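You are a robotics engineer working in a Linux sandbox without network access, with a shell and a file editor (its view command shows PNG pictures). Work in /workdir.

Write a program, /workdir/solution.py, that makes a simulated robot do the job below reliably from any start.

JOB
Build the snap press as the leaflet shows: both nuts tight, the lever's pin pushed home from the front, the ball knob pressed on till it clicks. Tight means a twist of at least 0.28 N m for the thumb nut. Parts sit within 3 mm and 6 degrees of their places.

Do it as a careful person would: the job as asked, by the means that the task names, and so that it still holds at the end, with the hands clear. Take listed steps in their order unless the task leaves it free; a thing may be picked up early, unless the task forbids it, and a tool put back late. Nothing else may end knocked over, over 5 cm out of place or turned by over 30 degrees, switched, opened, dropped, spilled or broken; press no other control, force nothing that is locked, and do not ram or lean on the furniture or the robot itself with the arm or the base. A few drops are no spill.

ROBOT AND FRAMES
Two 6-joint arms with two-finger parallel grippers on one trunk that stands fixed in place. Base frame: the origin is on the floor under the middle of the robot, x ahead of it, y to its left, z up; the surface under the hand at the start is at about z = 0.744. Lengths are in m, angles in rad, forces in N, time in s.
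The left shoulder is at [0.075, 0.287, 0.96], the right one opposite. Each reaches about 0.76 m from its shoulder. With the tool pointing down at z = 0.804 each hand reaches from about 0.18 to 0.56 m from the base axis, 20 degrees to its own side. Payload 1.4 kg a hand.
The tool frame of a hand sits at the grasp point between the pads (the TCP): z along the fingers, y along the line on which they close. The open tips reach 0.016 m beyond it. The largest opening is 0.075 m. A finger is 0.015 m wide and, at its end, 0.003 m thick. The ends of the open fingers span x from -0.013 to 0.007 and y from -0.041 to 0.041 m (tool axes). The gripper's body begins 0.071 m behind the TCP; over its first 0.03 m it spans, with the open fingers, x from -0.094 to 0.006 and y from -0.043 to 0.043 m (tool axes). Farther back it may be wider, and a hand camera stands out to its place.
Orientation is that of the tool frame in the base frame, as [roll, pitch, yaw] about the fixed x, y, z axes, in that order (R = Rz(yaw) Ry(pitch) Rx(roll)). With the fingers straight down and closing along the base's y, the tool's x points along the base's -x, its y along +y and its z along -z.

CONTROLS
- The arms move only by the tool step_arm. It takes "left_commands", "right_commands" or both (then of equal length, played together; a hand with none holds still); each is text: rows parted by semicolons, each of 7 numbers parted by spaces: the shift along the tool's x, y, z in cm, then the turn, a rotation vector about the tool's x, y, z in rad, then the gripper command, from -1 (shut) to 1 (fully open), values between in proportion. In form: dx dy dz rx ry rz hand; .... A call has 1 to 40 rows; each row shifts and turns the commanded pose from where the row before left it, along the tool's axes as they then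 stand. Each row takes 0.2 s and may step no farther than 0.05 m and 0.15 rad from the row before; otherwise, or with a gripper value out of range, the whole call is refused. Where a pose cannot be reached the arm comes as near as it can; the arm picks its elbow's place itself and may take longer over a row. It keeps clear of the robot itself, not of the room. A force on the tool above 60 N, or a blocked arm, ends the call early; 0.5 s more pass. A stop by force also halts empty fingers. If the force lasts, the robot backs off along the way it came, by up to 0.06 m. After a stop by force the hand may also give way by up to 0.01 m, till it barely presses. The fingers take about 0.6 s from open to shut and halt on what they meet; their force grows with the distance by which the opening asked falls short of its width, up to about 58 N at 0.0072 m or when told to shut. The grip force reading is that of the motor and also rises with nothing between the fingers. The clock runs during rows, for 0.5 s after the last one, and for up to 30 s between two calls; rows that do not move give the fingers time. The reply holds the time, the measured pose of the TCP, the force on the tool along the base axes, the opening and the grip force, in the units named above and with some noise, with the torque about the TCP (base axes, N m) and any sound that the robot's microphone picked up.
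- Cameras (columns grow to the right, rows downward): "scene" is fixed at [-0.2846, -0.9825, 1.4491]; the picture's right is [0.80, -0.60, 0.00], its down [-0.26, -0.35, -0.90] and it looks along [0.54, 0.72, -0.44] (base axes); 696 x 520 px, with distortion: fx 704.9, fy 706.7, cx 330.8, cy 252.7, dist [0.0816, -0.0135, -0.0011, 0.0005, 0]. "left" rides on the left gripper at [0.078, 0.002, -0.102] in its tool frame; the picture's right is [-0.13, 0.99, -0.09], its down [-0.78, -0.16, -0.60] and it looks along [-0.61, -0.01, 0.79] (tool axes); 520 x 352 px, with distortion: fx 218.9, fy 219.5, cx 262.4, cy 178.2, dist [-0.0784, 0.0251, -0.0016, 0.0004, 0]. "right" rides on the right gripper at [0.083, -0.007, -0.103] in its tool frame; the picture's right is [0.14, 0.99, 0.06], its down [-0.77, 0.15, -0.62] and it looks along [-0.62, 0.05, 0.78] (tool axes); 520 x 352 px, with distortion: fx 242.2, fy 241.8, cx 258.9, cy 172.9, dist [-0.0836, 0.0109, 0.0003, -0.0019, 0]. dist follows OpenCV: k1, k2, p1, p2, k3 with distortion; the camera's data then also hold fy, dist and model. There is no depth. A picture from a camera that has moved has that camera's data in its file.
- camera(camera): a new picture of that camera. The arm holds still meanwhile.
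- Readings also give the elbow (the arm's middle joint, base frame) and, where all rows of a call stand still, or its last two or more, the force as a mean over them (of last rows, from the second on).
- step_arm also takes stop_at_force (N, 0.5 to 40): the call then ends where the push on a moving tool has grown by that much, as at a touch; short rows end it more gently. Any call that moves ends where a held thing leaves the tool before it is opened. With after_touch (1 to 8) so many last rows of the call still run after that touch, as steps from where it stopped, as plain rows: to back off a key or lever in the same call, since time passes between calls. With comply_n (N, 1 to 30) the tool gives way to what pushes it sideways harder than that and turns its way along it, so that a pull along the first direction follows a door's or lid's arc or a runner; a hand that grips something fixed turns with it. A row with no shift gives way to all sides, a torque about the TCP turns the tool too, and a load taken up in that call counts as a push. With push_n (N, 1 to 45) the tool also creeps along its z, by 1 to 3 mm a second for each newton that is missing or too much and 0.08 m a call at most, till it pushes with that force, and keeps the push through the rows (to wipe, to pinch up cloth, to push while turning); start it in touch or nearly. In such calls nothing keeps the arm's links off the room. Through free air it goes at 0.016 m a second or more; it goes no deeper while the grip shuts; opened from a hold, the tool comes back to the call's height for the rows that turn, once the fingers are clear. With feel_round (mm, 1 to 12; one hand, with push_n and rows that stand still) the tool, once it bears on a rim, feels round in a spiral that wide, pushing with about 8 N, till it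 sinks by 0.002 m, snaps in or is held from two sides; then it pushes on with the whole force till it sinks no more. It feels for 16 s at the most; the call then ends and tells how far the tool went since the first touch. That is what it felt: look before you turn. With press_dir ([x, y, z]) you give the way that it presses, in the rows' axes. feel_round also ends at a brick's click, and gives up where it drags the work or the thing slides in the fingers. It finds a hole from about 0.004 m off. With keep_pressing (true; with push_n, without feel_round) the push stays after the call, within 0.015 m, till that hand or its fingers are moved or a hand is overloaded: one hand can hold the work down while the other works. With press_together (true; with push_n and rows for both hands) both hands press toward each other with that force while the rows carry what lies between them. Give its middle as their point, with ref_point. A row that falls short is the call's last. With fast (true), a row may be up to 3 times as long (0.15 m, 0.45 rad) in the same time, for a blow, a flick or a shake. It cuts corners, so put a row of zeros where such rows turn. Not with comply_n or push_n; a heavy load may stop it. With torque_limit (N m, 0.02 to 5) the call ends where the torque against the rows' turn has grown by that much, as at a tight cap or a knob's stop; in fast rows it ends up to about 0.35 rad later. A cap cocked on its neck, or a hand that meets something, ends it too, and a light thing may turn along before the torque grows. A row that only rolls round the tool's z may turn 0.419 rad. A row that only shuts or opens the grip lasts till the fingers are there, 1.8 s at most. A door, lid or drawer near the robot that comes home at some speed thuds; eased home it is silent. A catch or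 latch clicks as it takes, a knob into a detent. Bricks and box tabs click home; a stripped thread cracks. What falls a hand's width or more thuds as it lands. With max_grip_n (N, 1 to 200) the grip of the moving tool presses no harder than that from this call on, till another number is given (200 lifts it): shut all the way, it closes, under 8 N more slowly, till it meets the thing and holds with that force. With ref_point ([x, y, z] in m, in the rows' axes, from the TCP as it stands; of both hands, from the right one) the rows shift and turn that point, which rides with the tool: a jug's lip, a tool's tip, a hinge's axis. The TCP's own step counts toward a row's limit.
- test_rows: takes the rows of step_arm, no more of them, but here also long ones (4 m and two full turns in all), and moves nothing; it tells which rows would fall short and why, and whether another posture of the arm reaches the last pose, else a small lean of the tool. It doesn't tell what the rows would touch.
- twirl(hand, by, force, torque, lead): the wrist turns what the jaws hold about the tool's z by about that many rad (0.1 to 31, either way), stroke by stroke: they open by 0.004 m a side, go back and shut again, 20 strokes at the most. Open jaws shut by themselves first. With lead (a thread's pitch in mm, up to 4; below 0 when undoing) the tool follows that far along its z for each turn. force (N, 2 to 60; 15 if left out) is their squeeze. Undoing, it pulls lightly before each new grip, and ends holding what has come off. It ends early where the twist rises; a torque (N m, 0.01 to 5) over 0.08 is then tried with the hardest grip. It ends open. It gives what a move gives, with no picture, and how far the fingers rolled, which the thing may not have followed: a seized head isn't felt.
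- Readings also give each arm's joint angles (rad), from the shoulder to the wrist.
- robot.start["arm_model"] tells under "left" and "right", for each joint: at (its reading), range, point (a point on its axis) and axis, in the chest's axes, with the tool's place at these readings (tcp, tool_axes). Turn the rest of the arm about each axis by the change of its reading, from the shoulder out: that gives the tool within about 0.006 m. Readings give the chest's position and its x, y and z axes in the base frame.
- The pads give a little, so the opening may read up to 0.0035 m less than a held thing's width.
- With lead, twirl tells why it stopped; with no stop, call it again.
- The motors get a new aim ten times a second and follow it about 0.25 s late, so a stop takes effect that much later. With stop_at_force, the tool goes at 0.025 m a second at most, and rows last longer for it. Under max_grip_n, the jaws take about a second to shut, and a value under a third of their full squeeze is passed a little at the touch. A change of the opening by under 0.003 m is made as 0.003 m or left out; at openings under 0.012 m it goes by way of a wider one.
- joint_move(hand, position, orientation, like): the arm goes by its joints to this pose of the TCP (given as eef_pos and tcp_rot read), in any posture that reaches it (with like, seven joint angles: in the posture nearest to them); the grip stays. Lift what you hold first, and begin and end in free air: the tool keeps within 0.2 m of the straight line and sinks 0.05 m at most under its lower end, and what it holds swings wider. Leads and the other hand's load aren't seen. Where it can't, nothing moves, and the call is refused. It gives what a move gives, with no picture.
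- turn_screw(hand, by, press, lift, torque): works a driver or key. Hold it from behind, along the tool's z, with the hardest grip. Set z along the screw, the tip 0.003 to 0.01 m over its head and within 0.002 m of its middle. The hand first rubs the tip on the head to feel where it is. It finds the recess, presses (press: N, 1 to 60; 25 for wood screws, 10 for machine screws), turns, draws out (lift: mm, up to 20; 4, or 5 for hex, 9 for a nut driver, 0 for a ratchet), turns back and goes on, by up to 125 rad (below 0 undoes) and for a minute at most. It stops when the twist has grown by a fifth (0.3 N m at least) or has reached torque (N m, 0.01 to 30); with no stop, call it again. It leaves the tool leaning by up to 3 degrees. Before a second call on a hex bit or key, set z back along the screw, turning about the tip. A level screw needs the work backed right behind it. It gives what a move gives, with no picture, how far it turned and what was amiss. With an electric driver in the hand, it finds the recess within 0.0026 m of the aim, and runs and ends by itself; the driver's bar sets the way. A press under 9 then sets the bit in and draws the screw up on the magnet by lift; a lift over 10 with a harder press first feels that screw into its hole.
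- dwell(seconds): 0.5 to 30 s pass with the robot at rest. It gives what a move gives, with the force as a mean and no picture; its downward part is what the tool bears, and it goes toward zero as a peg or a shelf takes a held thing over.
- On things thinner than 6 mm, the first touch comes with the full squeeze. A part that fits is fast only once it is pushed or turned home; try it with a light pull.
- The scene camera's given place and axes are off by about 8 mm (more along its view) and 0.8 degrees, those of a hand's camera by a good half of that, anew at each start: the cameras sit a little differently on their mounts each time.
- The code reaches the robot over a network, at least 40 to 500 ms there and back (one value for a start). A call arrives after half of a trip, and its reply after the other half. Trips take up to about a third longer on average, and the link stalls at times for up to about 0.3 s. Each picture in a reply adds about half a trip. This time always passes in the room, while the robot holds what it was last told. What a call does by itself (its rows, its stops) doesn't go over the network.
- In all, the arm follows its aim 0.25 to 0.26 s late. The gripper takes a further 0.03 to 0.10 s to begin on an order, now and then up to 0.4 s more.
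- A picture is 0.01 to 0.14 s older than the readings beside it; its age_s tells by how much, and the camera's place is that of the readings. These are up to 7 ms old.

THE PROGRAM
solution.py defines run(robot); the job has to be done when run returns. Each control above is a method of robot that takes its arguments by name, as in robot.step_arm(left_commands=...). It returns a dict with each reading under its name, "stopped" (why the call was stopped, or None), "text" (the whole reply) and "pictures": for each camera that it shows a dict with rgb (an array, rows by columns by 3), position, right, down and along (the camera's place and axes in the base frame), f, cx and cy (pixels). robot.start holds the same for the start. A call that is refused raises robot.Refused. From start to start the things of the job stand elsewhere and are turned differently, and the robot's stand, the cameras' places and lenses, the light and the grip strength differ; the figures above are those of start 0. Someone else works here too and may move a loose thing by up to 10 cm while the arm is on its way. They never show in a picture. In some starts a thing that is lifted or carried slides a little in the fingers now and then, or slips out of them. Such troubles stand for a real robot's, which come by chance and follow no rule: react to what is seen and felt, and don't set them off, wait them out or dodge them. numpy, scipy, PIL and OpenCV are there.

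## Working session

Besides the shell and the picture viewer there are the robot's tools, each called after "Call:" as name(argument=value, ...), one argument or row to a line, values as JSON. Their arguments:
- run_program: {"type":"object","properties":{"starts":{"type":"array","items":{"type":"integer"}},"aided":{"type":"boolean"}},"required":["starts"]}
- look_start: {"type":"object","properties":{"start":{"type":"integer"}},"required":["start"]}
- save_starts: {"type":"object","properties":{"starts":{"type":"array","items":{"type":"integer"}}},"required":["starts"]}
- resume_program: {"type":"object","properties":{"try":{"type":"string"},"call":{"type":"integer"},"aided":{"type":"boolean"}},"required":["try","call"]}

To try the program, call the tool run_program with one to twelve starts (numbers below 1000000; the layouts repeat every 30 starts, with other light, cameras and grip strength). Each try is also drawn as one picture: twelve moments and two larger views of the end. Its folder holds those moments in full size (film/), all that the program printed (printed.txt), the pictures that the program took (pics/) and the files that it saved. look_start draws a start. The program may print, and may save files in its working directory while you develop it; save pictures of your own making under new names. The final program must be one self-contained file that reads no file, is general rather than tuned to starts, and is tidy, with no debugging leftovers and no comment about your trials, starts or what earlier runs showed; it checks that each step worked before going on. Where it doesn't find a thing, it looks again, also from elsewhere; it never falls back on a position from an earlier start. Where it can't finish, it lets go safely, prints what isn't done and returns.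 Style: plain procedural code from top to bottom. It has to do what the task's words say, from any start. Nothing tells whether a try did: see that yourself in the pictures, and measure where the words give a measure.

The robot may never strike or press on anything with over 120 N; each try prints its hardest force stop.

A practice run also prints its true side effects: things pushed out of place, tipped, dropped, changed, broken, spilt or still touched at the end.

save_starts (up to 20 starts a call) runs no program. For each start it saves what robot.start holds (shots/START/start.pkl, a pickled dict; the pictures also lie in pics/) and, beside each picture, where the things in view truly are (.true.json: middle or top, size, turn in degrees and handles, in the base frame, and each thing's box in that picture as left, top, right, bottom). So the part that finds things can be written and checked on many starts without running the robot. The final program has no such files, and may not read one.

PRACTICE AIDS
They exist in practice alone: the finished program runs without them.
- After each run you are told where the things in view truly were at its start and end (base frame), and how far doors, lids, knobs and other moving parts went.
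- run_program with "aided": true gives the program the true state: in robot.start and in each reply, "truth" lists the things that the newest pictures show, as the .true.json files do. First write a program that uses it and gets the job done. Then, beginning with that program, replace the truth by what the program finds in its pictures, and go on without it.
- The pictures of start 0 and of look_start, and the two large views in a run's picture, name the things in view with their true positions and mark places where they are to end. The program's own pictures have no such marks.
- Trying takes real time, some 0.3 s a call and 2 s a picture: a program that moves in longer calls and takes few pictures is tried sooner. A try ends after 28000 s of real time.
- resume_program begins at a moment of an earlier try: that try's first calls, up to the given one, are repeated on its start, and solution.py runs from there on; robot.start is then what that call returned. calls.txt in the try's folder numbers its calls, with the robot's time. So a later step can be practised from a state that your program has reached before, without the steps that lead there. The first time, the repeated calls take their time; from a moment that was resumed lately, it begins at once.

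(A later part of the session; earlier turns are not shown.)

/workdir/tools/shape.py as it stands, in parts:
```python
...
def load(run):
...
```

Call:
run_program(
  starts=[21,22,23,24,25,26,27,28,29],
  aided=true,
)

```text
start 21: the program ran to its end; ended at 17 s after 20 calls; force stops 0; side effects: none; picture: runs/012_start21/film.png
truly, at the start (base frame, m): die table middle [0.58, 0.331, 0.738], turned 31.0 degrees; edge fence middle [0.615, -0.331, 0.745], turned -136.0 degrees; lower die middle [0.451, -0.264, 0.766], turned 5.0 degrees; return spring middle [0.373, -0.158, 0.779], turned -92.0 degrees; return spring middle [0.37, -0.267, 0.779], turned -92.0 degrees; guide bar middle [0.343, 0.257, 0.755], turned 115.0 degrees; ram middle [0.478, -0.373, 0.784], turned -7.0 degrees; press head middle [0.465, 0.349, 0.777], turned -70.0 degrees; press lever middle [0.415, 0.303, 0.755], turned 104.0 degrees; pivot pin middle [0.465, -0.318, 0.76], turned 175.0 degrees; thumb nut middle [0.371, -0.213, 0.761], turned 74.0 degrees; thumb nut middle [0.368, -0.321, 0.761], turned 104.0 degrees; ball knob middle [0.302, -0.316, 0.747], turned 87.0 degrees; peg board middle [0.37, -0.24, 0.746], turned -92.0 degrees; pin rack middle [0.465, -0.318, 0.749], turned -76.0 degrees; parts board middle [0.409, 0.292, 0.74], turned -76.0 degrees
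truly, at the end (base frame, m): die table middle [0.58, 0.331, 0.738], turned 31.0 degrees; edge fence middle [0.615, -0.331, 0.745], turned -136.0 degrees; lower die middle [0.451, -0.264, 0.766], turned 5.0 degrees; return spring middle [0.373, -0.158, 0.779], turned -92.0 degrees; return spring middle [0.37, -0.267, 0.779], turned -92.0 degrees; guide bar middle [0.343, 0.257, 0.755], turned 115.0 degrees; ram middle [0.478, -0.373, 0.784], turned -7.0 degrees; press head middle [0.465, 0.349, 0.777], turned -70.0 degrees; press lever middle [0.415, 0.303, 0.755], turned 104.0 degrees; pivot pin middle [0.465, -0.318, 0.76], turned 175.0 degrees; thumb nut middle [0.371, -0.213, 0.761], turned 74.0 degrees; thumb nut middle [0.368, -0.321, 0.761], turned 104.0 degrees; ball knob middle [0.302, -0.316, 0.747], turned 87.0 degrees; leaflet middle [0.643, -0.016, 0.867], turned -91.0 degrees; parts board middle [0.409, 0.292, 0.74], turned -76.0 degrees; peg board middle [0.37, -0.24, 0.746], turned -92.0 degrees

start 22: the program ran to its end; ended at 16 s after 20 calls; force stops 0; side effects: none; picture: runs/012_start22/film.png
truly, at the start (base frame, m): die table middle [0.621, 0.354, 0.744], turned 4.0 degrees; edge fence middle [0.588, -0.363, 0.75], turned -89.0 degrees; lower die middle [0.505, -0.295, 0.77], turned -111.0 degrees; return spring middle [0.398, -0.252, 0.783], turned -110.0 degrees; return spring middle [0.362, -0.35, 0.783], turned -110.0 degrees; guide bar middle [0.337, 0.283, 0.762], turned -95.0 degrees; ram middle [0.479, -0.398, 0.787], turned 62.0 degrees; press head middle [0.422, 0.054, 0.781], turned -51.0 degrees; press lever middle [0.405, 0.3, 0.764], turned -82.0 degrees; pivot pin middle [0.492, -0.347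, 0.765], turned 58.0 degrees; thumb nut middle [0.38, -0.301, 0.766], turned 173.0 degrees; thumb nut middle [0.345, -0.398, 0.766], turned 21.0 degrees; ball knob middle [0.258, -0.304, 0.752], turned -67.0 degrees; peg board middle [0.371, -0.325, 0.751], turned -110.0 degrees; parts board middle [0.413, 0.28, 0.747], turned -82.0 degrees; felt washer middle [0.406, -0.481, 0.763], turned -51.0 degrees
truly, at the end (base frame, m): die table middle [0.621, 0.354, 0.744], turned 4.0 degrees; edge fence middle [0.588, -0.363, 0.75], turned -89.0 degrees; lower die middle [0.505, -0.295, 0.77], turned -111.0 degrees; return spring middle [0.398, -0.252, 0.783], turned -110.0 degrees; return spring middle [0.362, -0.35, 0.783], turned -110.0 degrees; guide bar middle [0.337, 0.283, 0.762], turned -95.0 degrees; ram middle [0.479, -0.398, 0.787], turned 62.0 degrees; press head middle [0.422, 0.054, 0.781], turned -51.0 degrees; press lever middle [0.405, 0.3, 0.764], turned -82.0 degrees; pivot pin middle [0.492, -0.347, 0.765], turned 58.0 degrees; thumb nut middle [0.38, -0.301, 0.766], turned 173.0 degrees; thumb nut middle [0.345, -0.398, 0.766], turned 21.0 degrees; ball knob middle [0.258, -0.304, 0.752], turned -67.0 degrees; leaflet middle [0.624, -0.034, 0.871], turned -90.0 degrees; parts board middle [0.413, 0.28, 0.747], turned -82.0 degrees; peg board middle [0.371, -0.325, 0.751], turned -110.0 degrees

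start 23: the program ran to its end; ended at 21 s after 20 calls; force stops 0; side effects: none; picture: runs/012_start23/film.png
truly, at the start (base frame, m): die table middle [0.733, 0.295, 0.741], turned -89.0 degrees; edge fence middle [0.557, -0.437, 0.748], turned 6.0 degrees; lower die middle [0.536, -0.17, 0.769], turned -89.0 degrees; return spring middle [0.424, -0.184, 0.782], turned -94.0 degrees; return spring middle [0.418, -0.293, 0.782], turned -94.0 degrees; guide bar middle [0.399, 0.226, 0.757], turned 109.0 degrees; ram middle [0.525, -0.283, 0.787], turned -127.0 degrees; press head middle [0.582, 0.318, 0.763], turned 165.0 degrees; press lever middle [0.463, 0.226, 0.76], turned -101.0 degrees; pivot pin middle [0.531, -0.227, 0.763], turned 3.0 degrees; thumb nut middle [0.421, -0.239, 0.764], turned -9.0 degrees; thumb nut middle [0.414, -0.348, 0.764], turned 63.0 degrees; ball knob middle [0.354, -0.155, 0.749], turned -105.0 degrees; cone spring middle [0.433, -0.591, 0.765], turned -106.0 degrees; tension disc middle [0.448, -0.54, 0.759], turned -106.0 degrees; peg board middle [0.468, -0.574, 0.748], turned -106.0 degrees
truly, at the end (base frame, m): die table middle [0.733, 0.295, 0.741], turned -89.0 degrees; edge fence middle [0.557, -0.437, 0.748], turned 6.0 degrees; lower die middle [0.536, -0.17, 0.769], turned -89.0 degrees; return spring middle [0.424, -0.184, 0.782], turned -94.0 degrees; return spring middle [0.418, -0.293, 0.782], turned -94.0 degrees; guide bar middle [0.399, 0.226, 0.757], turned 109.0 degrees; ram middle [0.525, -0.283, 0.787], turned -127.0 degrees; press head middle [0.582, 0.318, 0.763], turned 165.0 degrees; press lever middle [0.463, 0.226, 0.76], turned -101.0 degrees; pivot pin middle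 [0.531, -0.227, 0.763], turned 3.0 degrees; thumb nut middle [0.421, -0.239, 0.764], turned -9.0 degrees; thumb nut middle [0.414, -0.348, 0.764], turned 63.0 degrees; ball knob middle [0.354, -0.155, 0.749], turned -105.0 degrees; pin rack middle [0.531, -0.227, 0.752], turned -96.0 degrees; leaflet middle [0.684, -0.017, 0.866], turned -93.0 degrees; peg board middle [0.419, -0.266, 0.749], turned -94.0 degrees

start 24: the program ran to its end; ended at 23 s after 20 calls; force stops 0; side effects: none; picture: runs/012_start24/film.png
truly, at the start (base frame, m): die table middle [0.678, 0.345, 0.749], turned 178.0 degrees; edge fence middle [0.662, -0.305, 0.755], turned -30.0 degrees; lower die middle [0.528, -0.189, 0.776], turned -139.0 degrees; return spring middle [0.442, -0.124, 0.79], turned -87.0 degrees; return spring middle [0.447, -0.234, 0.79], turned -87.0 degrees; guide bar middle [0.372, 0.262, 0.767], turned -52.0 degrees; ram middle [0.559, -0.299, 0.795], turned 99.0 degrees; press head middle [0.548, 0.389, 0.781], turned 177.0 degrees; press lever middle [0.438, 0.333, 0.769], turned -51.0 degrees; pivot pin middle [0.543, -0.244, 0.771], turned 58.0 degrees; thumb nut middle [0.445, -0.179, 0.772], turned -35.0 degrees; thumb nut middle [0.45, -0.289, 0.772], turned -164.0 degrees; ball knob middle [0.372, -0.1, 0.757], turned 17.0 degrees; cone spring middle [0.433, -0.469, 0.775], turned -100.0 degrees; tension disc middle [0.443, -0.412, 0.769], turned -100.0 degrees; tension nut middle [0.494, -0.48, 0.773], turned -100.0 degrees
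truly, at the end (base frame, m): die table middle [0.678, 0.345, 0.749], turned 178.0 degrees; edge fence middle [0.662, -0.305, 0.755], turned -30.0 degrees; lower die middle [0.528, -0.189, 0.776], turned -139.0 degrees; return spring middle [0.442, -0.124, 0.79], turned -87.0 degrees; return spring middle [0.447, -0.234, 0.79], turned -87.0 degrees; guide bar middle [0.372, 0.262, 0.767], turned -52.0 degrees; ram middle [0.559, -0.299, 0.795], turned 99.0 degrees; press head middle [0.548, 0.389, 0.781], turned 177.0 degrees; press lever middle [0.438, 0.333, 0.769], turned -51.0 degrees; pivot pin middle [0.543, -0.244, 0.771], turned 58.0 degrees; thumb nut middle [0.445, -0.179, 0.772], turned -35.0 degrees; thumb nut middle [0.45, -0.289, 0.772], turned -164.0 degrees; ball knob middle [0.372, -0.1, 0.757], turned 17.0 degrees; peg board middle [0.446, -0.207, 0.756], turned -87.0 degrees; parts board middle [0.447, 0.323, 0.751], turned -50.0 degrees; pin rack middle [0.543, -0.244, 0.759], turned -74.0 degrees

start 25: the program ran to its end; ended at 18 s after 20 calls; force stops 0; side effects: none; picture: runs/012_start25/film.png
truly, at the start (base frame, m): die table middle [0.703, 0.229, 0.746], turned 16.0 degrees; edge fence middle [0.281, -0.393, 0.752], turned -5.0 degrees; lower die middle [0.458, -0.305, 0.773], turned -155.0 degrees; return spring middle [0.378, -0.236, 0.786], turned -94.0 degrees; return spring middle [0.37, -0.342, 0.786], turned -94.0 degrees; guide bar middle [0.34, 0.204, 0.764], turned 76.0 degrees; ram middle [0.467, -0.415, 0.791], turned 121.0 degrees; press head middle [0.573, 0.271, 0.777], turned -128.0 degrees; press lever middle [0.423, 0.209, 0.766], turned -110.0 degrees; pivot pin middle [0.463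, -0.36, 0.768], turned -93.0 degrees; thumb nut middle [0.374, -0.289, 0.769], turned -48.0 degrees; thumb nut middle [0.366, -0.395, 0.769], turned 27.0 degrees; ball knob middle [0.316, -0.295, 0.754], turned -91.0 degrees; peg board middle [0.372, -0.315, 0.753], turned -94.0 degrees; parts board middle [0.414, 0.198, 0.749], turned -110.0 degrees; pin rack middle [0.463, -0.36, 0.757], turned -85.0 degrees
truly, at the end (base frame, m): die table middle [0.703, 0.229, 0.746], turned 16.0 degrees; edge fence middle [0.281, -0.393, 0.752], turned -5.0 degrees; lower die middle [0.458, -0.305, 0.773], turned -155.0 degrees; return spring middle [0.378, -0.236, 0.786], turned -94.0 degrees; return spring middle [0.37, -0.342, 0.786], turned -94.0 degrees; guide bar middle [0.34, 0.204, 0.764], turned 76.0 degrees; ram middle [0.467, -0.415, 0.791], turned 121.0 degrees; press head middle [0.573, 0.271, 0.777], turned -128.0 degrees; press lever middle [0.423, 0.209, 0.766], turned -110.0 degrees; pivot pin middle [0.463, -0.36, 0.768], turned -93.0 degrees; thumb nut middle [0.374, -0.289, 0.769], turned -48.0 degrees; thumb nut middle [0.366, -0.395, 0.769], turned 27.0 degrees; ball knob middle [0.316, -0.295, 0.754], turned -91.0 degrees; leaflet middle [0.648, -0.059, 0.876], turned -96.0 degrees; parts board middle [0.414, 0.198, 0.749], turned -110.0 degrees; peg board middle [0.372, -0.315, 0.753], turned -94.0 degrees

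start 26: the program ran to its end; ended at 15 s after 20 calls; force stops 0; side effects: none; picture: runs/012_start26/film.png
truly, at the start (base frame, m): die table middle [0.613, 0.577, 0.754], turned -44.0 degrees; edge fence middle [0.676, -0.167, 0.76], turned 6.0 degrees; lower die middle [0.511, -0.029, 0.78], turned -156.0 degrees; return spring middle [0.425, -0.033, 0.793], turned -79.0 degrees; return spring middle [0.445, -0.136, 0.793], turned -79.0 degrees; guide bar middle [0.313, 0.458, 0.771], turned 71.0 degrees; ram middle [0.525, -0.137, 0.798], turned 148.0 degrees; press head middle [0.353, 0.29, 0.775], turned -178.0 degrees; press lever middle [0.433, 0.457, 0.774], turned 98.0 degrees; pivot pin middle [0.518, -0.083, 0.775], turned -31.0 degrees; thumb nut middle [0.435, -0.084, 0.776], turned -85.0 degrees; thumb nut middle [0.455, -0.188, 0.776], turned 155.0 degrees; ball knob middle [0.354, -0.091, 0.762], turned -107.0 degrees; cone spring middle [0.467, -0.382, 0.781], turned -65.0 degrees; tension disc middle [0.442, -0.328, 0.775], turned -65.0 degrees; peg board middle [0.483, -0.342, 0.763], turned -65.0 degrees
truly, at the end (base frame, m): die table middle [0.613, 0.577, 0.754], turned -44.0 degrees; edge fence middle [0.676, -0.167, 0.76], turned 6.0 degrees; lower die middle [0.511, -0.029, 0.78], turned -156.0 degrees; return spring middle [0.425, -0.033, 0.793], turned -79.0 degrees; return spring middle [0.445, -0.136, 0.793], turned -79.0 degrees; guide bar middle [0.313, 0.458, 0.771], turned 71.0 degrees; ram middle [0.525, -0.137, 0.798], turned 148.0 degrees; press head middle [0.353, 0.29, 0.775], turned -178.0 degrees; press lever middle [0.433, 0.457, 0.774], turned 98.0 degrees; pivot pin middle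 [0.518, -0.083, 0.775], turned -31.0 degrees; thumb nut middle [0.435, -0.084, 0.776], turned -85.0 degrees; thumb nut middle [0.455, -0.188, 0.776], turned 155.0 degrees; ball knob middle [0.354, -0.091, 0.762], turned -107.0 degrees; peg board middle [0.44, -0.11, 0.761], turned -79.0 degrees; pin rack middle [0.518, -0.083, 0.764], turned -82.0 degrees; parts board middle [0.417, 0.437, 0.756], turned -101.0 degrees

start 27: the program ran to its end; ended at 20 s after 20 calls; force stops 0; side effects: none; picture: runs/012_start27/film.png
truly, at the start (base frame, m): die table middle [0.327, 0.272, 0.739], turned -6.0 degrees; edge fence middle [0.584, -0.18, 0.745], turned -16.0 degrees; lower die middle [0.48, -0.164, 0.766], turned 11.0 degrees; return spring middle [0.364, -0.032, 0.78], turned -94.0 degrees; return spring middle [0.357, -0.141, 0.78], turned -94.0 degrees; guide bar middle [0.339, 0.453, 0.755], turned 92.0 degrees; ram middle [0.428, -0.265, 0.785], turned -158.0 degrees; press head middle [0.402, 0.063, 0.778], turned -30.0 degrees; press lever middle [0.417, 0.419, 0.756], turned 69.0 degrees; pivot pin middle [0.454, -0.214, 0.761], turned -136.0 degrees; thumb nut middle [0.361, -0.087, 0.762], turned -88.0 degrees; thumb nut middle [0.354, -0.196, 0.762], turned -96.0 degrees; ball knob middle [0.26, -0.164, 0.747], turned -10.0 degrees; cone spring middle [0.29, -0.434, 0.763], turned -129.0 degrees; tension nut middle [0.335, -0.47, 0.761], turned -129.0 degrees; tension disc middle [0.323, -0.392, 0.757], turned -129.0 degrees
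truly, at the end (base frame, m): die table middle [0.327, 0.272, 0.739], turned -6.0 degrees; edge fence middle [0.584, -0.18, 0.745], turned -16.0 degrees; lower die middle [0.48, -0.164, 0.766], turned 11.0 degrees; return spring middle [0.364, -0.032, 0.78], turned -94.0 degrees; return spring middle [0.357, -0.141, 0.78], turned -94.0 degrees; guide bar middle [0.339, 0.453, 0.755], turned 92.0 degrees; ram middle [0.428, -0.265, 0.785], turned -158.0 degrees; press head middle [0.402, 0.063, 0.778], turned -30.0 degrees; press lever middle [0.417, 0.419, 0.756], turned 69.0 degrees; pivot pin middle [0.454, -0.214, 0.761], turned -136.0 degrees; thumb nut middle [0.361, -0.087, 0.762], turned -88.0 degrees; thumb nut middle [0.354, -0.196, 0.762], turned -96.0 degrees; ball knob middle [0.26, -0.164, 0.747], turned -10.0 degrees; peg board middle [0.359, -0.114, 0.746], turned -94.0 degrees; pin rack middle [0.454, -0.214, 0.75], turned -117.0 degrees; leaflet middle [0.61, 0.104, 0.869], turned -91.0 degrees

start 28: the program ran to its end; ended at 16 s after 20 calls; force stops 0; side effects: none; picture: runs/012_start28/film.png
truly, at the start (base frame, m): die table middle [0.642, 0.254, 0.743], turned 0.0 degrees; edge fence middle [0.616, -0.461, 0.749], turned -12.0 degrees; lower die middle [0.47, -0.229, 0.77], turned 3.0 degrees; return spring middle [0.394, -0.25, 0.784], turned -99.0 degrees; return spring middle [0.376, -0.358, 0.784], turned -99.0 degrees; guide bar middle [0.305, 0.222, 0.759], turned 84.0 degrees; ram middle [0.506, -0.337, 0.789], turned -34.0 degrees; press head middle [0.633, 0.307, 0.775], turned 85.0 degrees; press lever middle [0.394, 0.233, 0.762], turned -96.0 degrees; pivot pin middle [0.488, -0.283,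 0.765], turned 4.0 degrees; thumb nut middle [0.385, -0.304, 0.766], turned -156.0 degrees; thumb nut middle [0.367, -0.412, 0.766], turned 42.0 degrees; ball knob middle [0.311, -0.282, 0.751], turned -7.0 degrees; peg board middle [0.381, -0.331, 0.75], turned -99.0 degrees; pin rack middle [0.488, -0.283, 0.753], turned -71.0 degrees; tension disc middle [0.386, -0.55, 0.76], turned -148.0 degrees
truly, at the end (base frame, m): die table middle [0.642, 0.254, 0.743], turned 0.0 degrees; edge fence middle [0.616, -0.461, 0.749], turned -12.0 degrees; lower die middle [0.47, -0.229, 0.77], turned 3.0 degrees; return spring middle [0.394, -0.25, 0.784], turned -99.0 degrees; return spring middle [0.376, -0.358, 0.784], turned -99.0 degrees; guide bar middle [0.305, 0.222, 0.759], turned 84.0 degrees; ram middle [0.506, -0.337, 0.789], turned -34.0 degrees; press head middle [0.633, 0.307, 0.775], turned 85.0 degrees; press lever middle [0.394, 0.233, 0.762], turned -96.0 degrees; pivot pin middle [0.488, -0.283, 0.765], turned 4.0 degrees; thumb nut middle [0.385, -0.304, 0.766], turned -156.0 degrees; thumb nut middle [0.367, -0.412, 0.766], turned 42.0 degrees; ball knob middle [0.311, -0.282, 0.751], turned -7.0 degrees; leaflet middle [0.637, -0.049, 0.868], turned -91.0 degrees; parts board middle [0.391, 0.214, 0.745], turned -96.0 degrees; pin rack middle [0.488, -0.283, 0.753], turned -71.0 degrees

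start 29: the program ran to its end; ended at 26 s after 20 calls; force stops 0; side effects: none; picture: runs/012_start29/film.png
truly, at the start (base frame, m): die table middle [0.52, 0.471, 0.738], turned -49.0 degrees; edge fence middle [0.553, -0.111, 0.744], turned -136.0 degrees; lower die middle [0.427, -0.002, 0.765], turned 38.0 degrees; return spring middle [0.355, -0.019, 0.778], turned -89.0 degrees; return spring middle [0.357, -0.127, 0.778], turned -89.0 degrees; guide bar middle [0.258, 0.473, 0.755], turned 109.0 degrees; ram middle [0.465, -0.108, 0.783], turned 141.0 degrees; press head middle [0.448, 0.549, 0.767], turned -38.0 degrees; press lever middle [0.315, 0.503, 0.757], turned -97.0 degrees; pivot pin middle [0.446, -0.055, 0.759], turned 132.0 degrees; thumb nut middle [0.356, -0.073, 0.76], turned -154.0 degrees; thumb nut middle [0.357, -0.182, 0.76], turned 47.0 degrees; ball knob middle [0.263, 0.042, 0.746], turned 84.0 degrees; cone spring middle [0.356, -0.416, 0.765], turned -59.0 degrees; tension disc middle [0.324, -0.364, 0.759], turned -59.0 degrees; tension nut middle [0.411, -0.382, 0.763], turned -59.0 degrees
truly, at the end (base frame, m): die table middle [0.52, 0.471, 0.738], turned -49.0 degrees; edge fence middle [0.553, -0.111, 0.744], turned -136.0 degrees; lower die middle [0.427, -0.002, 0.765], turned 38.0 degrees; return spring middle [0.355, -0.019, 0.778], turned -89.0 degrees; return spring middle [0.357, -0.127, 0.778], turned -89.0 degrees; ram middle [0.465, -0.108, 0.783], turned 141.0 degrees; press head middle [0.448, 0.549, 0.767], turned -38.0 degrees; pivot pin middle [0.446, -0.055, 0.759], turned 132.0 degrees; thumb nut middle [0.356, -0.073, 0.76], turned -154.0 degrees; thumb nut middle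 [0.357, -0.182, 0.76], turned 47.0 degrees; ball knob middle [0.263, 0.042, 0.746], turned 84.0 degrees; pin rack middle [0.446, -0.055, 0.748], turned -70.0 degrees; peg board middle [0.356, -0.1, 0.745], turned -89.0 degrees; parts board middle [0.32, 0.479, 0.74], turned -97.0 degrees; leaflet middle [0.583, 0.185, 0.872], turned -85.0 degrees; felt washer middle [0.38, -0.331, 0.759], turned -59.0 degrees
```

```bash
cd /workdir; mkdir -p survey; for i in $(seq 0 29); do f=$(ls -d runs/01[012]_start$i); ln -sf /workdir/$f/shots.pkl survey/$i.pkl; done; cat > tools/sv.py <<'E'
import sys,pickle,numpy as np,cv2
def tile(ims,n,path='/workdir/view/a.png'):
    ims=list(ims)
    while len(ims)%n: ims.append(ims[0]*0)
    cv2.imwrite(path,np.vstack([np.hstack(ims[i:i+n]) for i in range(0,len(ims),n)]))
if __name__=='__main__':
    L=[int(a) for a in sys.argv[1].split(',')]; I=[int(a) for a in sys.argv[2].split(',')]; k=float(sys.argv[3]); n=int(sys.argv[4]); ims=[]
    for l in L:
        S=pickle.load(open('/workdir/survey/%d.pkl'%l,'rb'))
        for i in I:
            im=S[i]['rgb'][:,:,::-1]
            im=cv2.resize(im[::-1,::-1] if S[i]['name']!='scene' else im,(int(520*k),int(352*k)),interpolation=cv2.INTER_AREA)
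            cv2.putText(im,'%d/%d'%(l,i),(4,14),0,.45,(0,255,255),1); ims.append(im)
    tile(ims,n)
E
python tools/sv.py 13 0,2,4,6,8,10,1,3,5,7,9,11 1 3; cat tools/t4.py; cat tools/shape.json; ls start0 start0/pics; cat runs/012_start29/calls.txt | head -30 | cut -c1-200
```

```text
from shape import *
from scipy.optimize import least_squares
S=load(6); Cs,objs,P=pickle.load(open('view/fit6c.pkl','rb')); st=pickle.load(open('shots/2/start.pkl','rb'))
def grav(m,q):
    p,R,ax,pt=fk(m,q,True)
    com=[(pt[1]+pt[2])/2,(pt[2]+pt[3])/2,pt[4],(pt[5]*2+p)/3]; ms=[1.2,0.85,0.45,1.0]; own=[1,2,3,5]
    return np.array([sum(np.cross(c-pt[j],[0,0,-9.81*k])@ax[j] for c,k,o in zip(com,ms,own) if o>=j) for j in range(6)])
for h in('right','left'):
    m=st['arm_model'][h]; I=[i for i,p in enumerate(S) if p['name']==h and i not in(18,19,20,37,38,39,40,15,16,17)]
    Q=[];Tr=[];X=[]
    for i in I:
        r=S[i]['state']; Tt=T(Ro.from_euler('xyz',r[h+'_tcp_rot']).as_matrix(),r[h+'_eef_pos']); q=np.array(r[h+'_joint angles'])[J]
        Q.append(q); Tr.append(Tt); X.append(inv(Tt)@cam_pose(S[i]))
    print(h,'mount spread',np.std([x[:3,3] for x in X],0)*1000,'fk-read',np.std([fk(m,q)[0]-t[:3,3] for q,t in zip(Q,Tr)],0)*1000)
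    G=[grav(m,q) for q in Q]
    for name,sg in(('offset',[.05]*6+[1e-6]*4+[.005]*3+[.01]*3+[1e-6]*6),('+sag',[.05]*6+[.01]*4+[.005]*3+[.01]*3+[1e-6]*6),('+wide mount',[.05]*6+[.01]*4+[.02]*3+[.1]*3+[1e-6]*6),('+base',[.05]*6+[.01]*4+[.02]*3+[.1]*3+[.01]*3+[.03]*3)):
        def res(x):
            o=[]
            for i,q,g in zip(I,Q,G):
                dq=x[:6].copy(); dq[1:5]+=x[6:10]*g[1:5]
                a=fk(m,q); b=fk(m,q+dq); C=T(rv(x[19:22]),x[16:19]+[0,0,.9]-rv(x[19:22])@[0,0,.9])@T(b[1],b[0])@inv(T(a[1],a[0]))@cam_pose(S[i])@T(rv(x[13:16]),x[10:13])
                o.append(np.r_[(app(C,np.array([0,0,.16]))-app(Cs[i],np.array([0,0,.16])))*1000,np.degrees(lg(C[:3,:3]@Cs[i][:3,:3].T))*3])
            return np.r_[np.concatenate(o),x/sg]
        r=least_squares(res,np.zeros(22),loss='soft_l1',x_scale=sg); e=r.fun[:-22].reshape(-1,6)
        print(name,np.round(np.sqrt((e**2).mean(0))/[1,1,1,3,3,3],2),'\n  off',np.degrees(r.x[:6]).round(2),'sag',r.x[6:10]*1000,'mount',(r.x[10:13]*1000).round(1),np.degrees(r.x[13:16]).round(1),'base',(r.x[16:19]*1000).round(1),np.degrees(r.x[19:]).round(2))
    print(np.c_[I,e/[1,1,1,3,3,3]].round(1))
start0:
pics

start0/pics:
000_left.json
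000_left.png
000_right.json
000_right.png
000_scene.json
000_scene.png
1 2.0 s step_arm
2 2.4 s camera
3 3.1 s camera
4 5.5 s step_arm
5 6.0 s camera
6 6.7 s camera
7 8.9 s step_arm
8 9.4 s camera
9 10.1 s camera
10 13.4 s step_arm
11 13.9 s camera
12 14.6 s camera
13 17.0 s step_arm
14 17.5 s camera
15 18.2 s camera
16 20.8 s step_arm
17 21.3 s camera
18 24.5 s step_arm
19 25.0 s camera
20 25.7 s cameracat: tools/shape.json: No such file or directory
```

View /workdir/view/a.png

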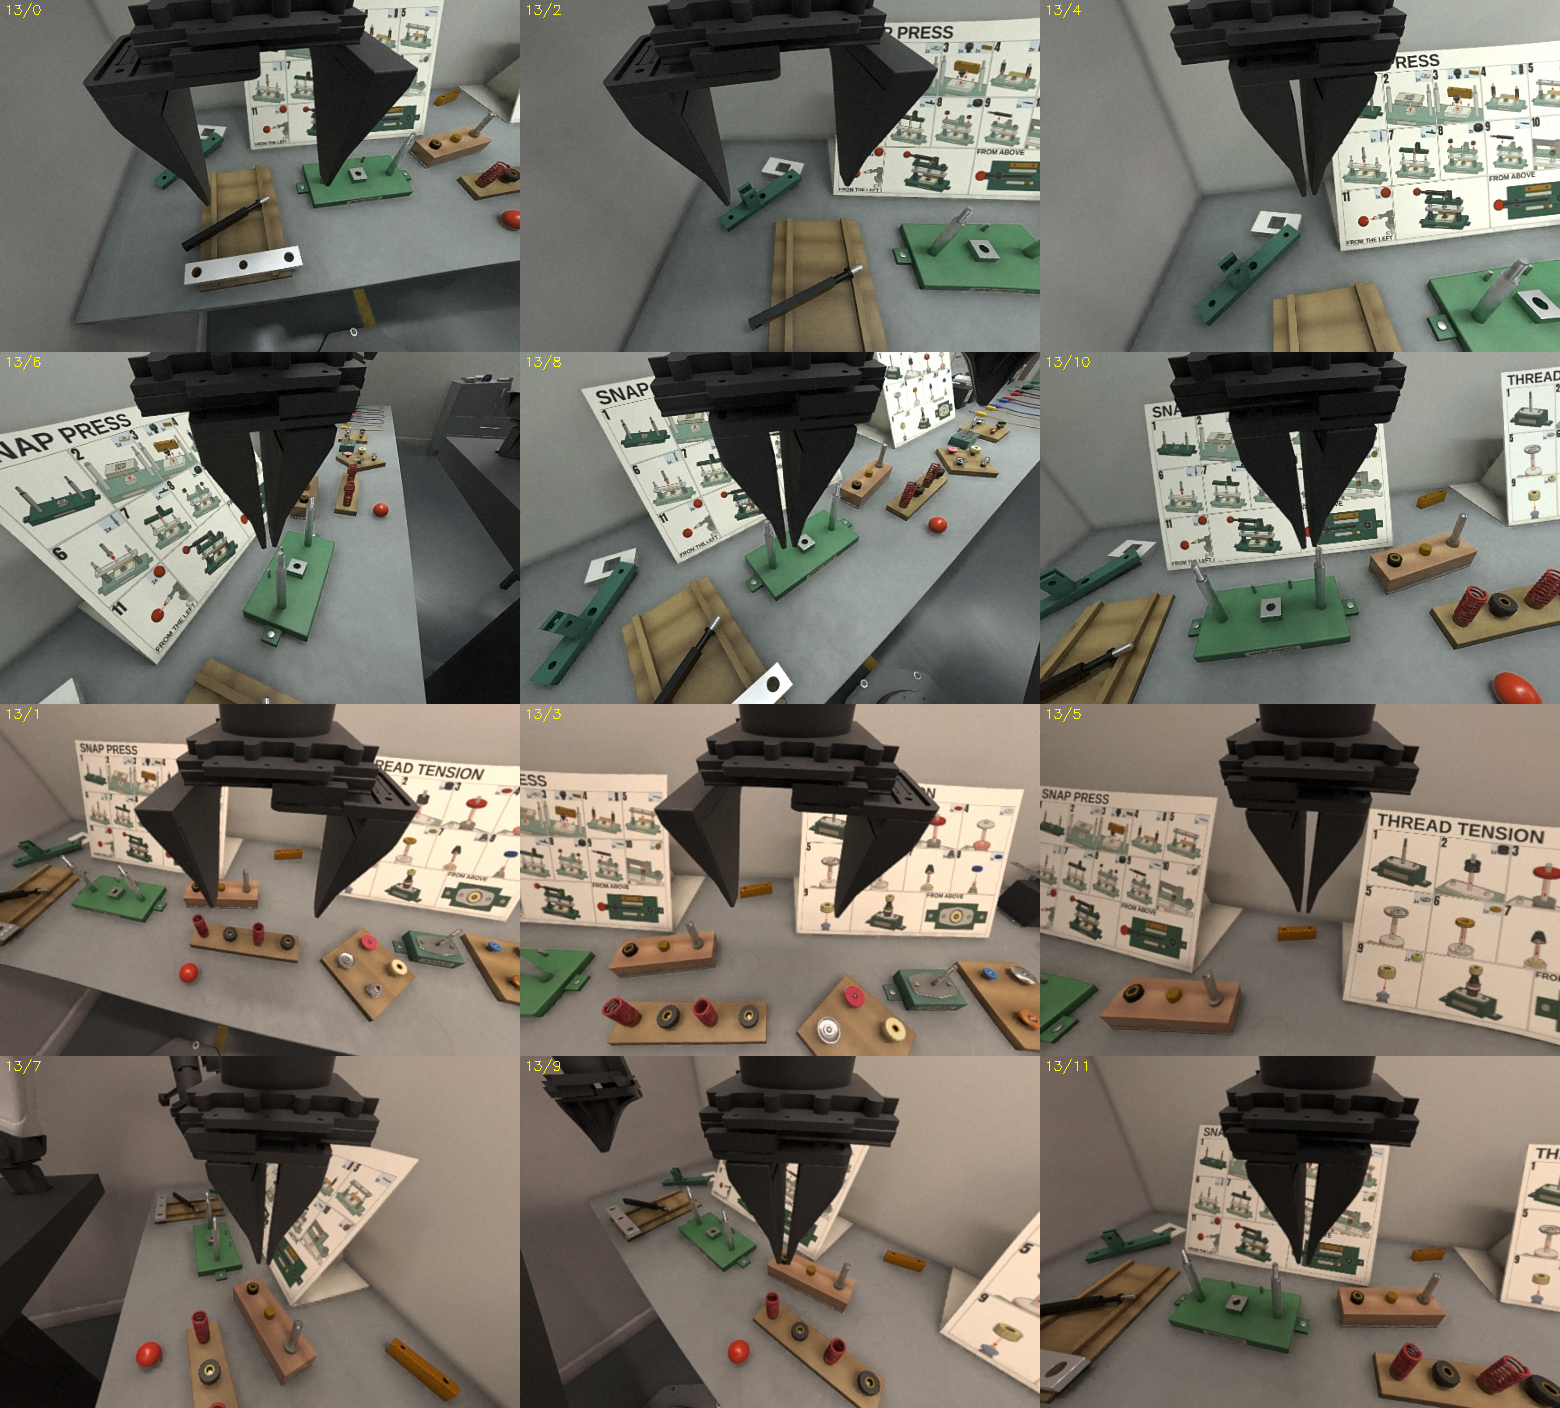

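```bash
cd /workdir; python tools/sv.py $(seq -s, 0 29) 4 0.72 5; python - <<'E'
import pickle
Cs,objs,P=pickle.load(open('/workdir/view/fit6c.pkl','rb'))
print({k:round(float(v)*175.3/170/0.996,1) for k,v in P.items()})
E
```

```text
{'bx0': -49.0, 'bx1': 52.7, 'by': 102.9, 'bz': 17.4, 'py': 72.6, 'pr': 7.2, 'pz': 105.9, 'tr': 3.8, 'tz': 131.4, 'boss': 14.4, 'bossz': 32.1, 'bh': 6.3, 'nx': 40.4, 'ny': 29.0, 'nr': 2.7, 'nz': 36.5, 'tabx': 12.2, 'taby': 126.2, 'tabz': 7.2, 'tl': 43.4, 'tw': 26.9, 'th': 14.3, 'thole': 15.0, 'fl': 43.0, 'fw': 8.1, 'fh': 27.6, 'fy': 28.8, 'fr': 3.4, 'gl': 91.1, 'gw': 15.5, 'gh': 12.0, 'gy': 72.5, 'gr': 7.7, 'gm': 6.7, 'hl': 91.0, 'hw': 15.6, 'hh': 14.0, 'hy': 72.6, 'hr': 4.5, 'hm': 6.6, 'c0': 13.7, 'c1': 38.2, 'ci': 5.6, 'co': 12.2, 'ct': 59.9, 'cb': 38.6, 'cy': 24.9, 'cz': 48.9, 'cr': 4.2, 'lw': 5.0, 'lh': 9.0, 'l0': -8.9, 'l1': 113.9, 'lr': 4.9, 'l2': 138.0, 'l3': 142.9, 'lc': 8.1, 'ls': 5.1, 'l4': 162.5, 'lhole': 4.5, 'nutr': 13.5, 'nuth': 13.2, 'nutb': 6.0, 'nuti': 4.4, 'spr': 10.5, 'sph': 50.4, 'dier': 11.2, 'dieh': 10.2, 'pinr': 9.0, 'pinh': 13.1, 'ramr': 6.1, 'ramc': 10.3, 'ramch': 8.1, 'ramt': 64.5, 'ball': 17.1, 'rl': 86.6, 'rw': 28.9, 'rh': 37.3, 'pl': 111.3, 'pw': 26.6, 'ph': 14.0, 'pegr': 8.6, 'pegh': 24.7}
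```

View /workdir/view/a.png

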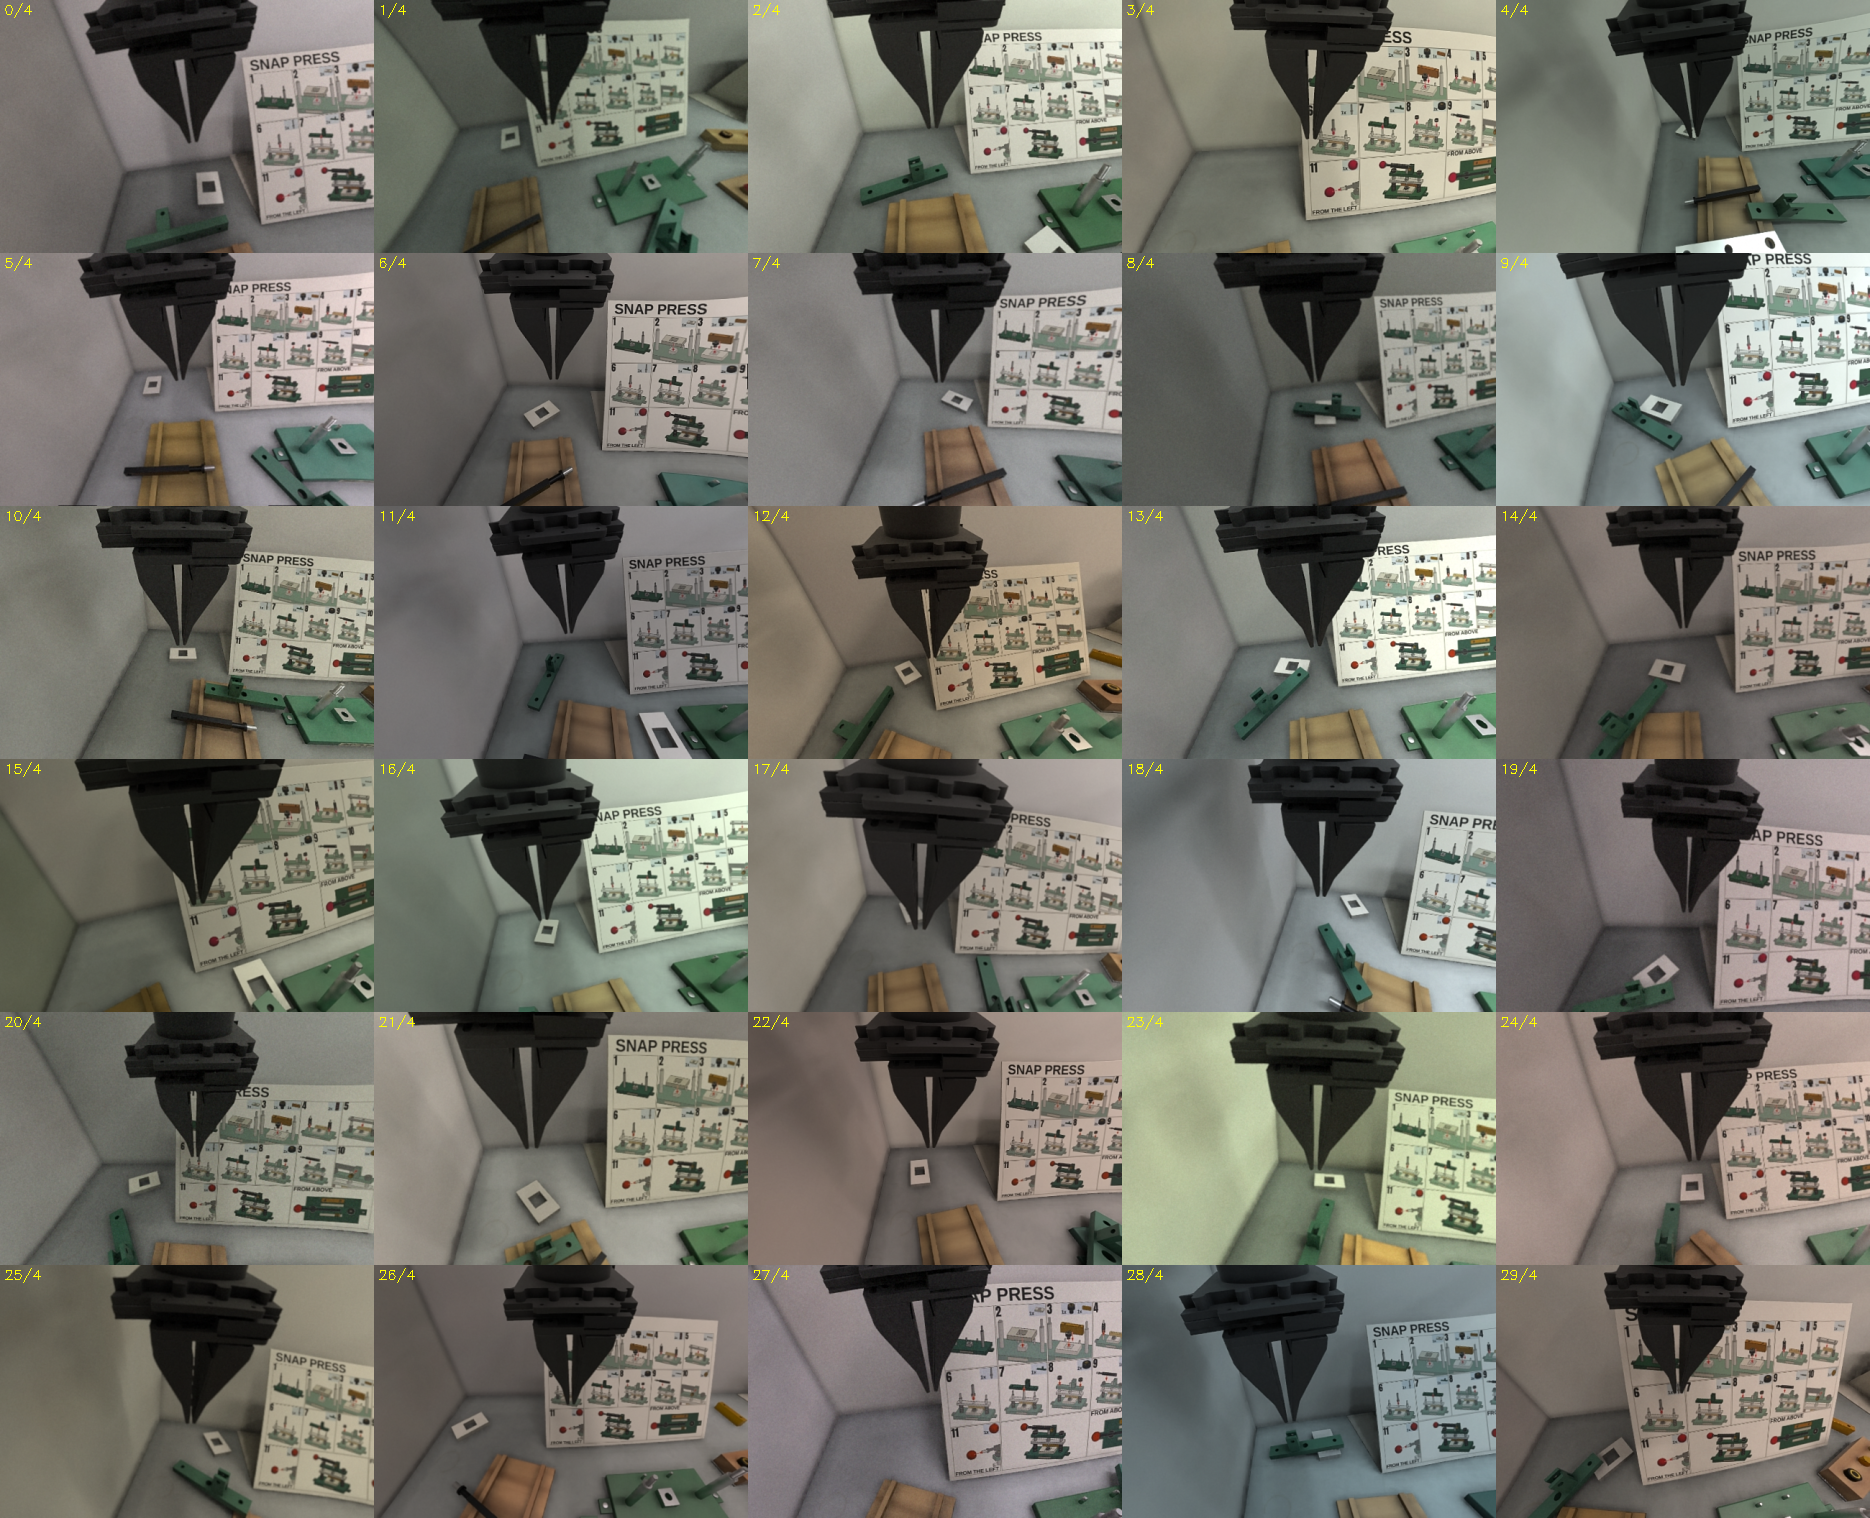

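```bash
cd /workdir; python tools/sv.py $(seq -s, 0 29) 10 0.66 5; cp view/a.png view/b.png; python tools/sv.py $(seq -s, 0 29) 3 0.66 5
```

```text
(no output)
```

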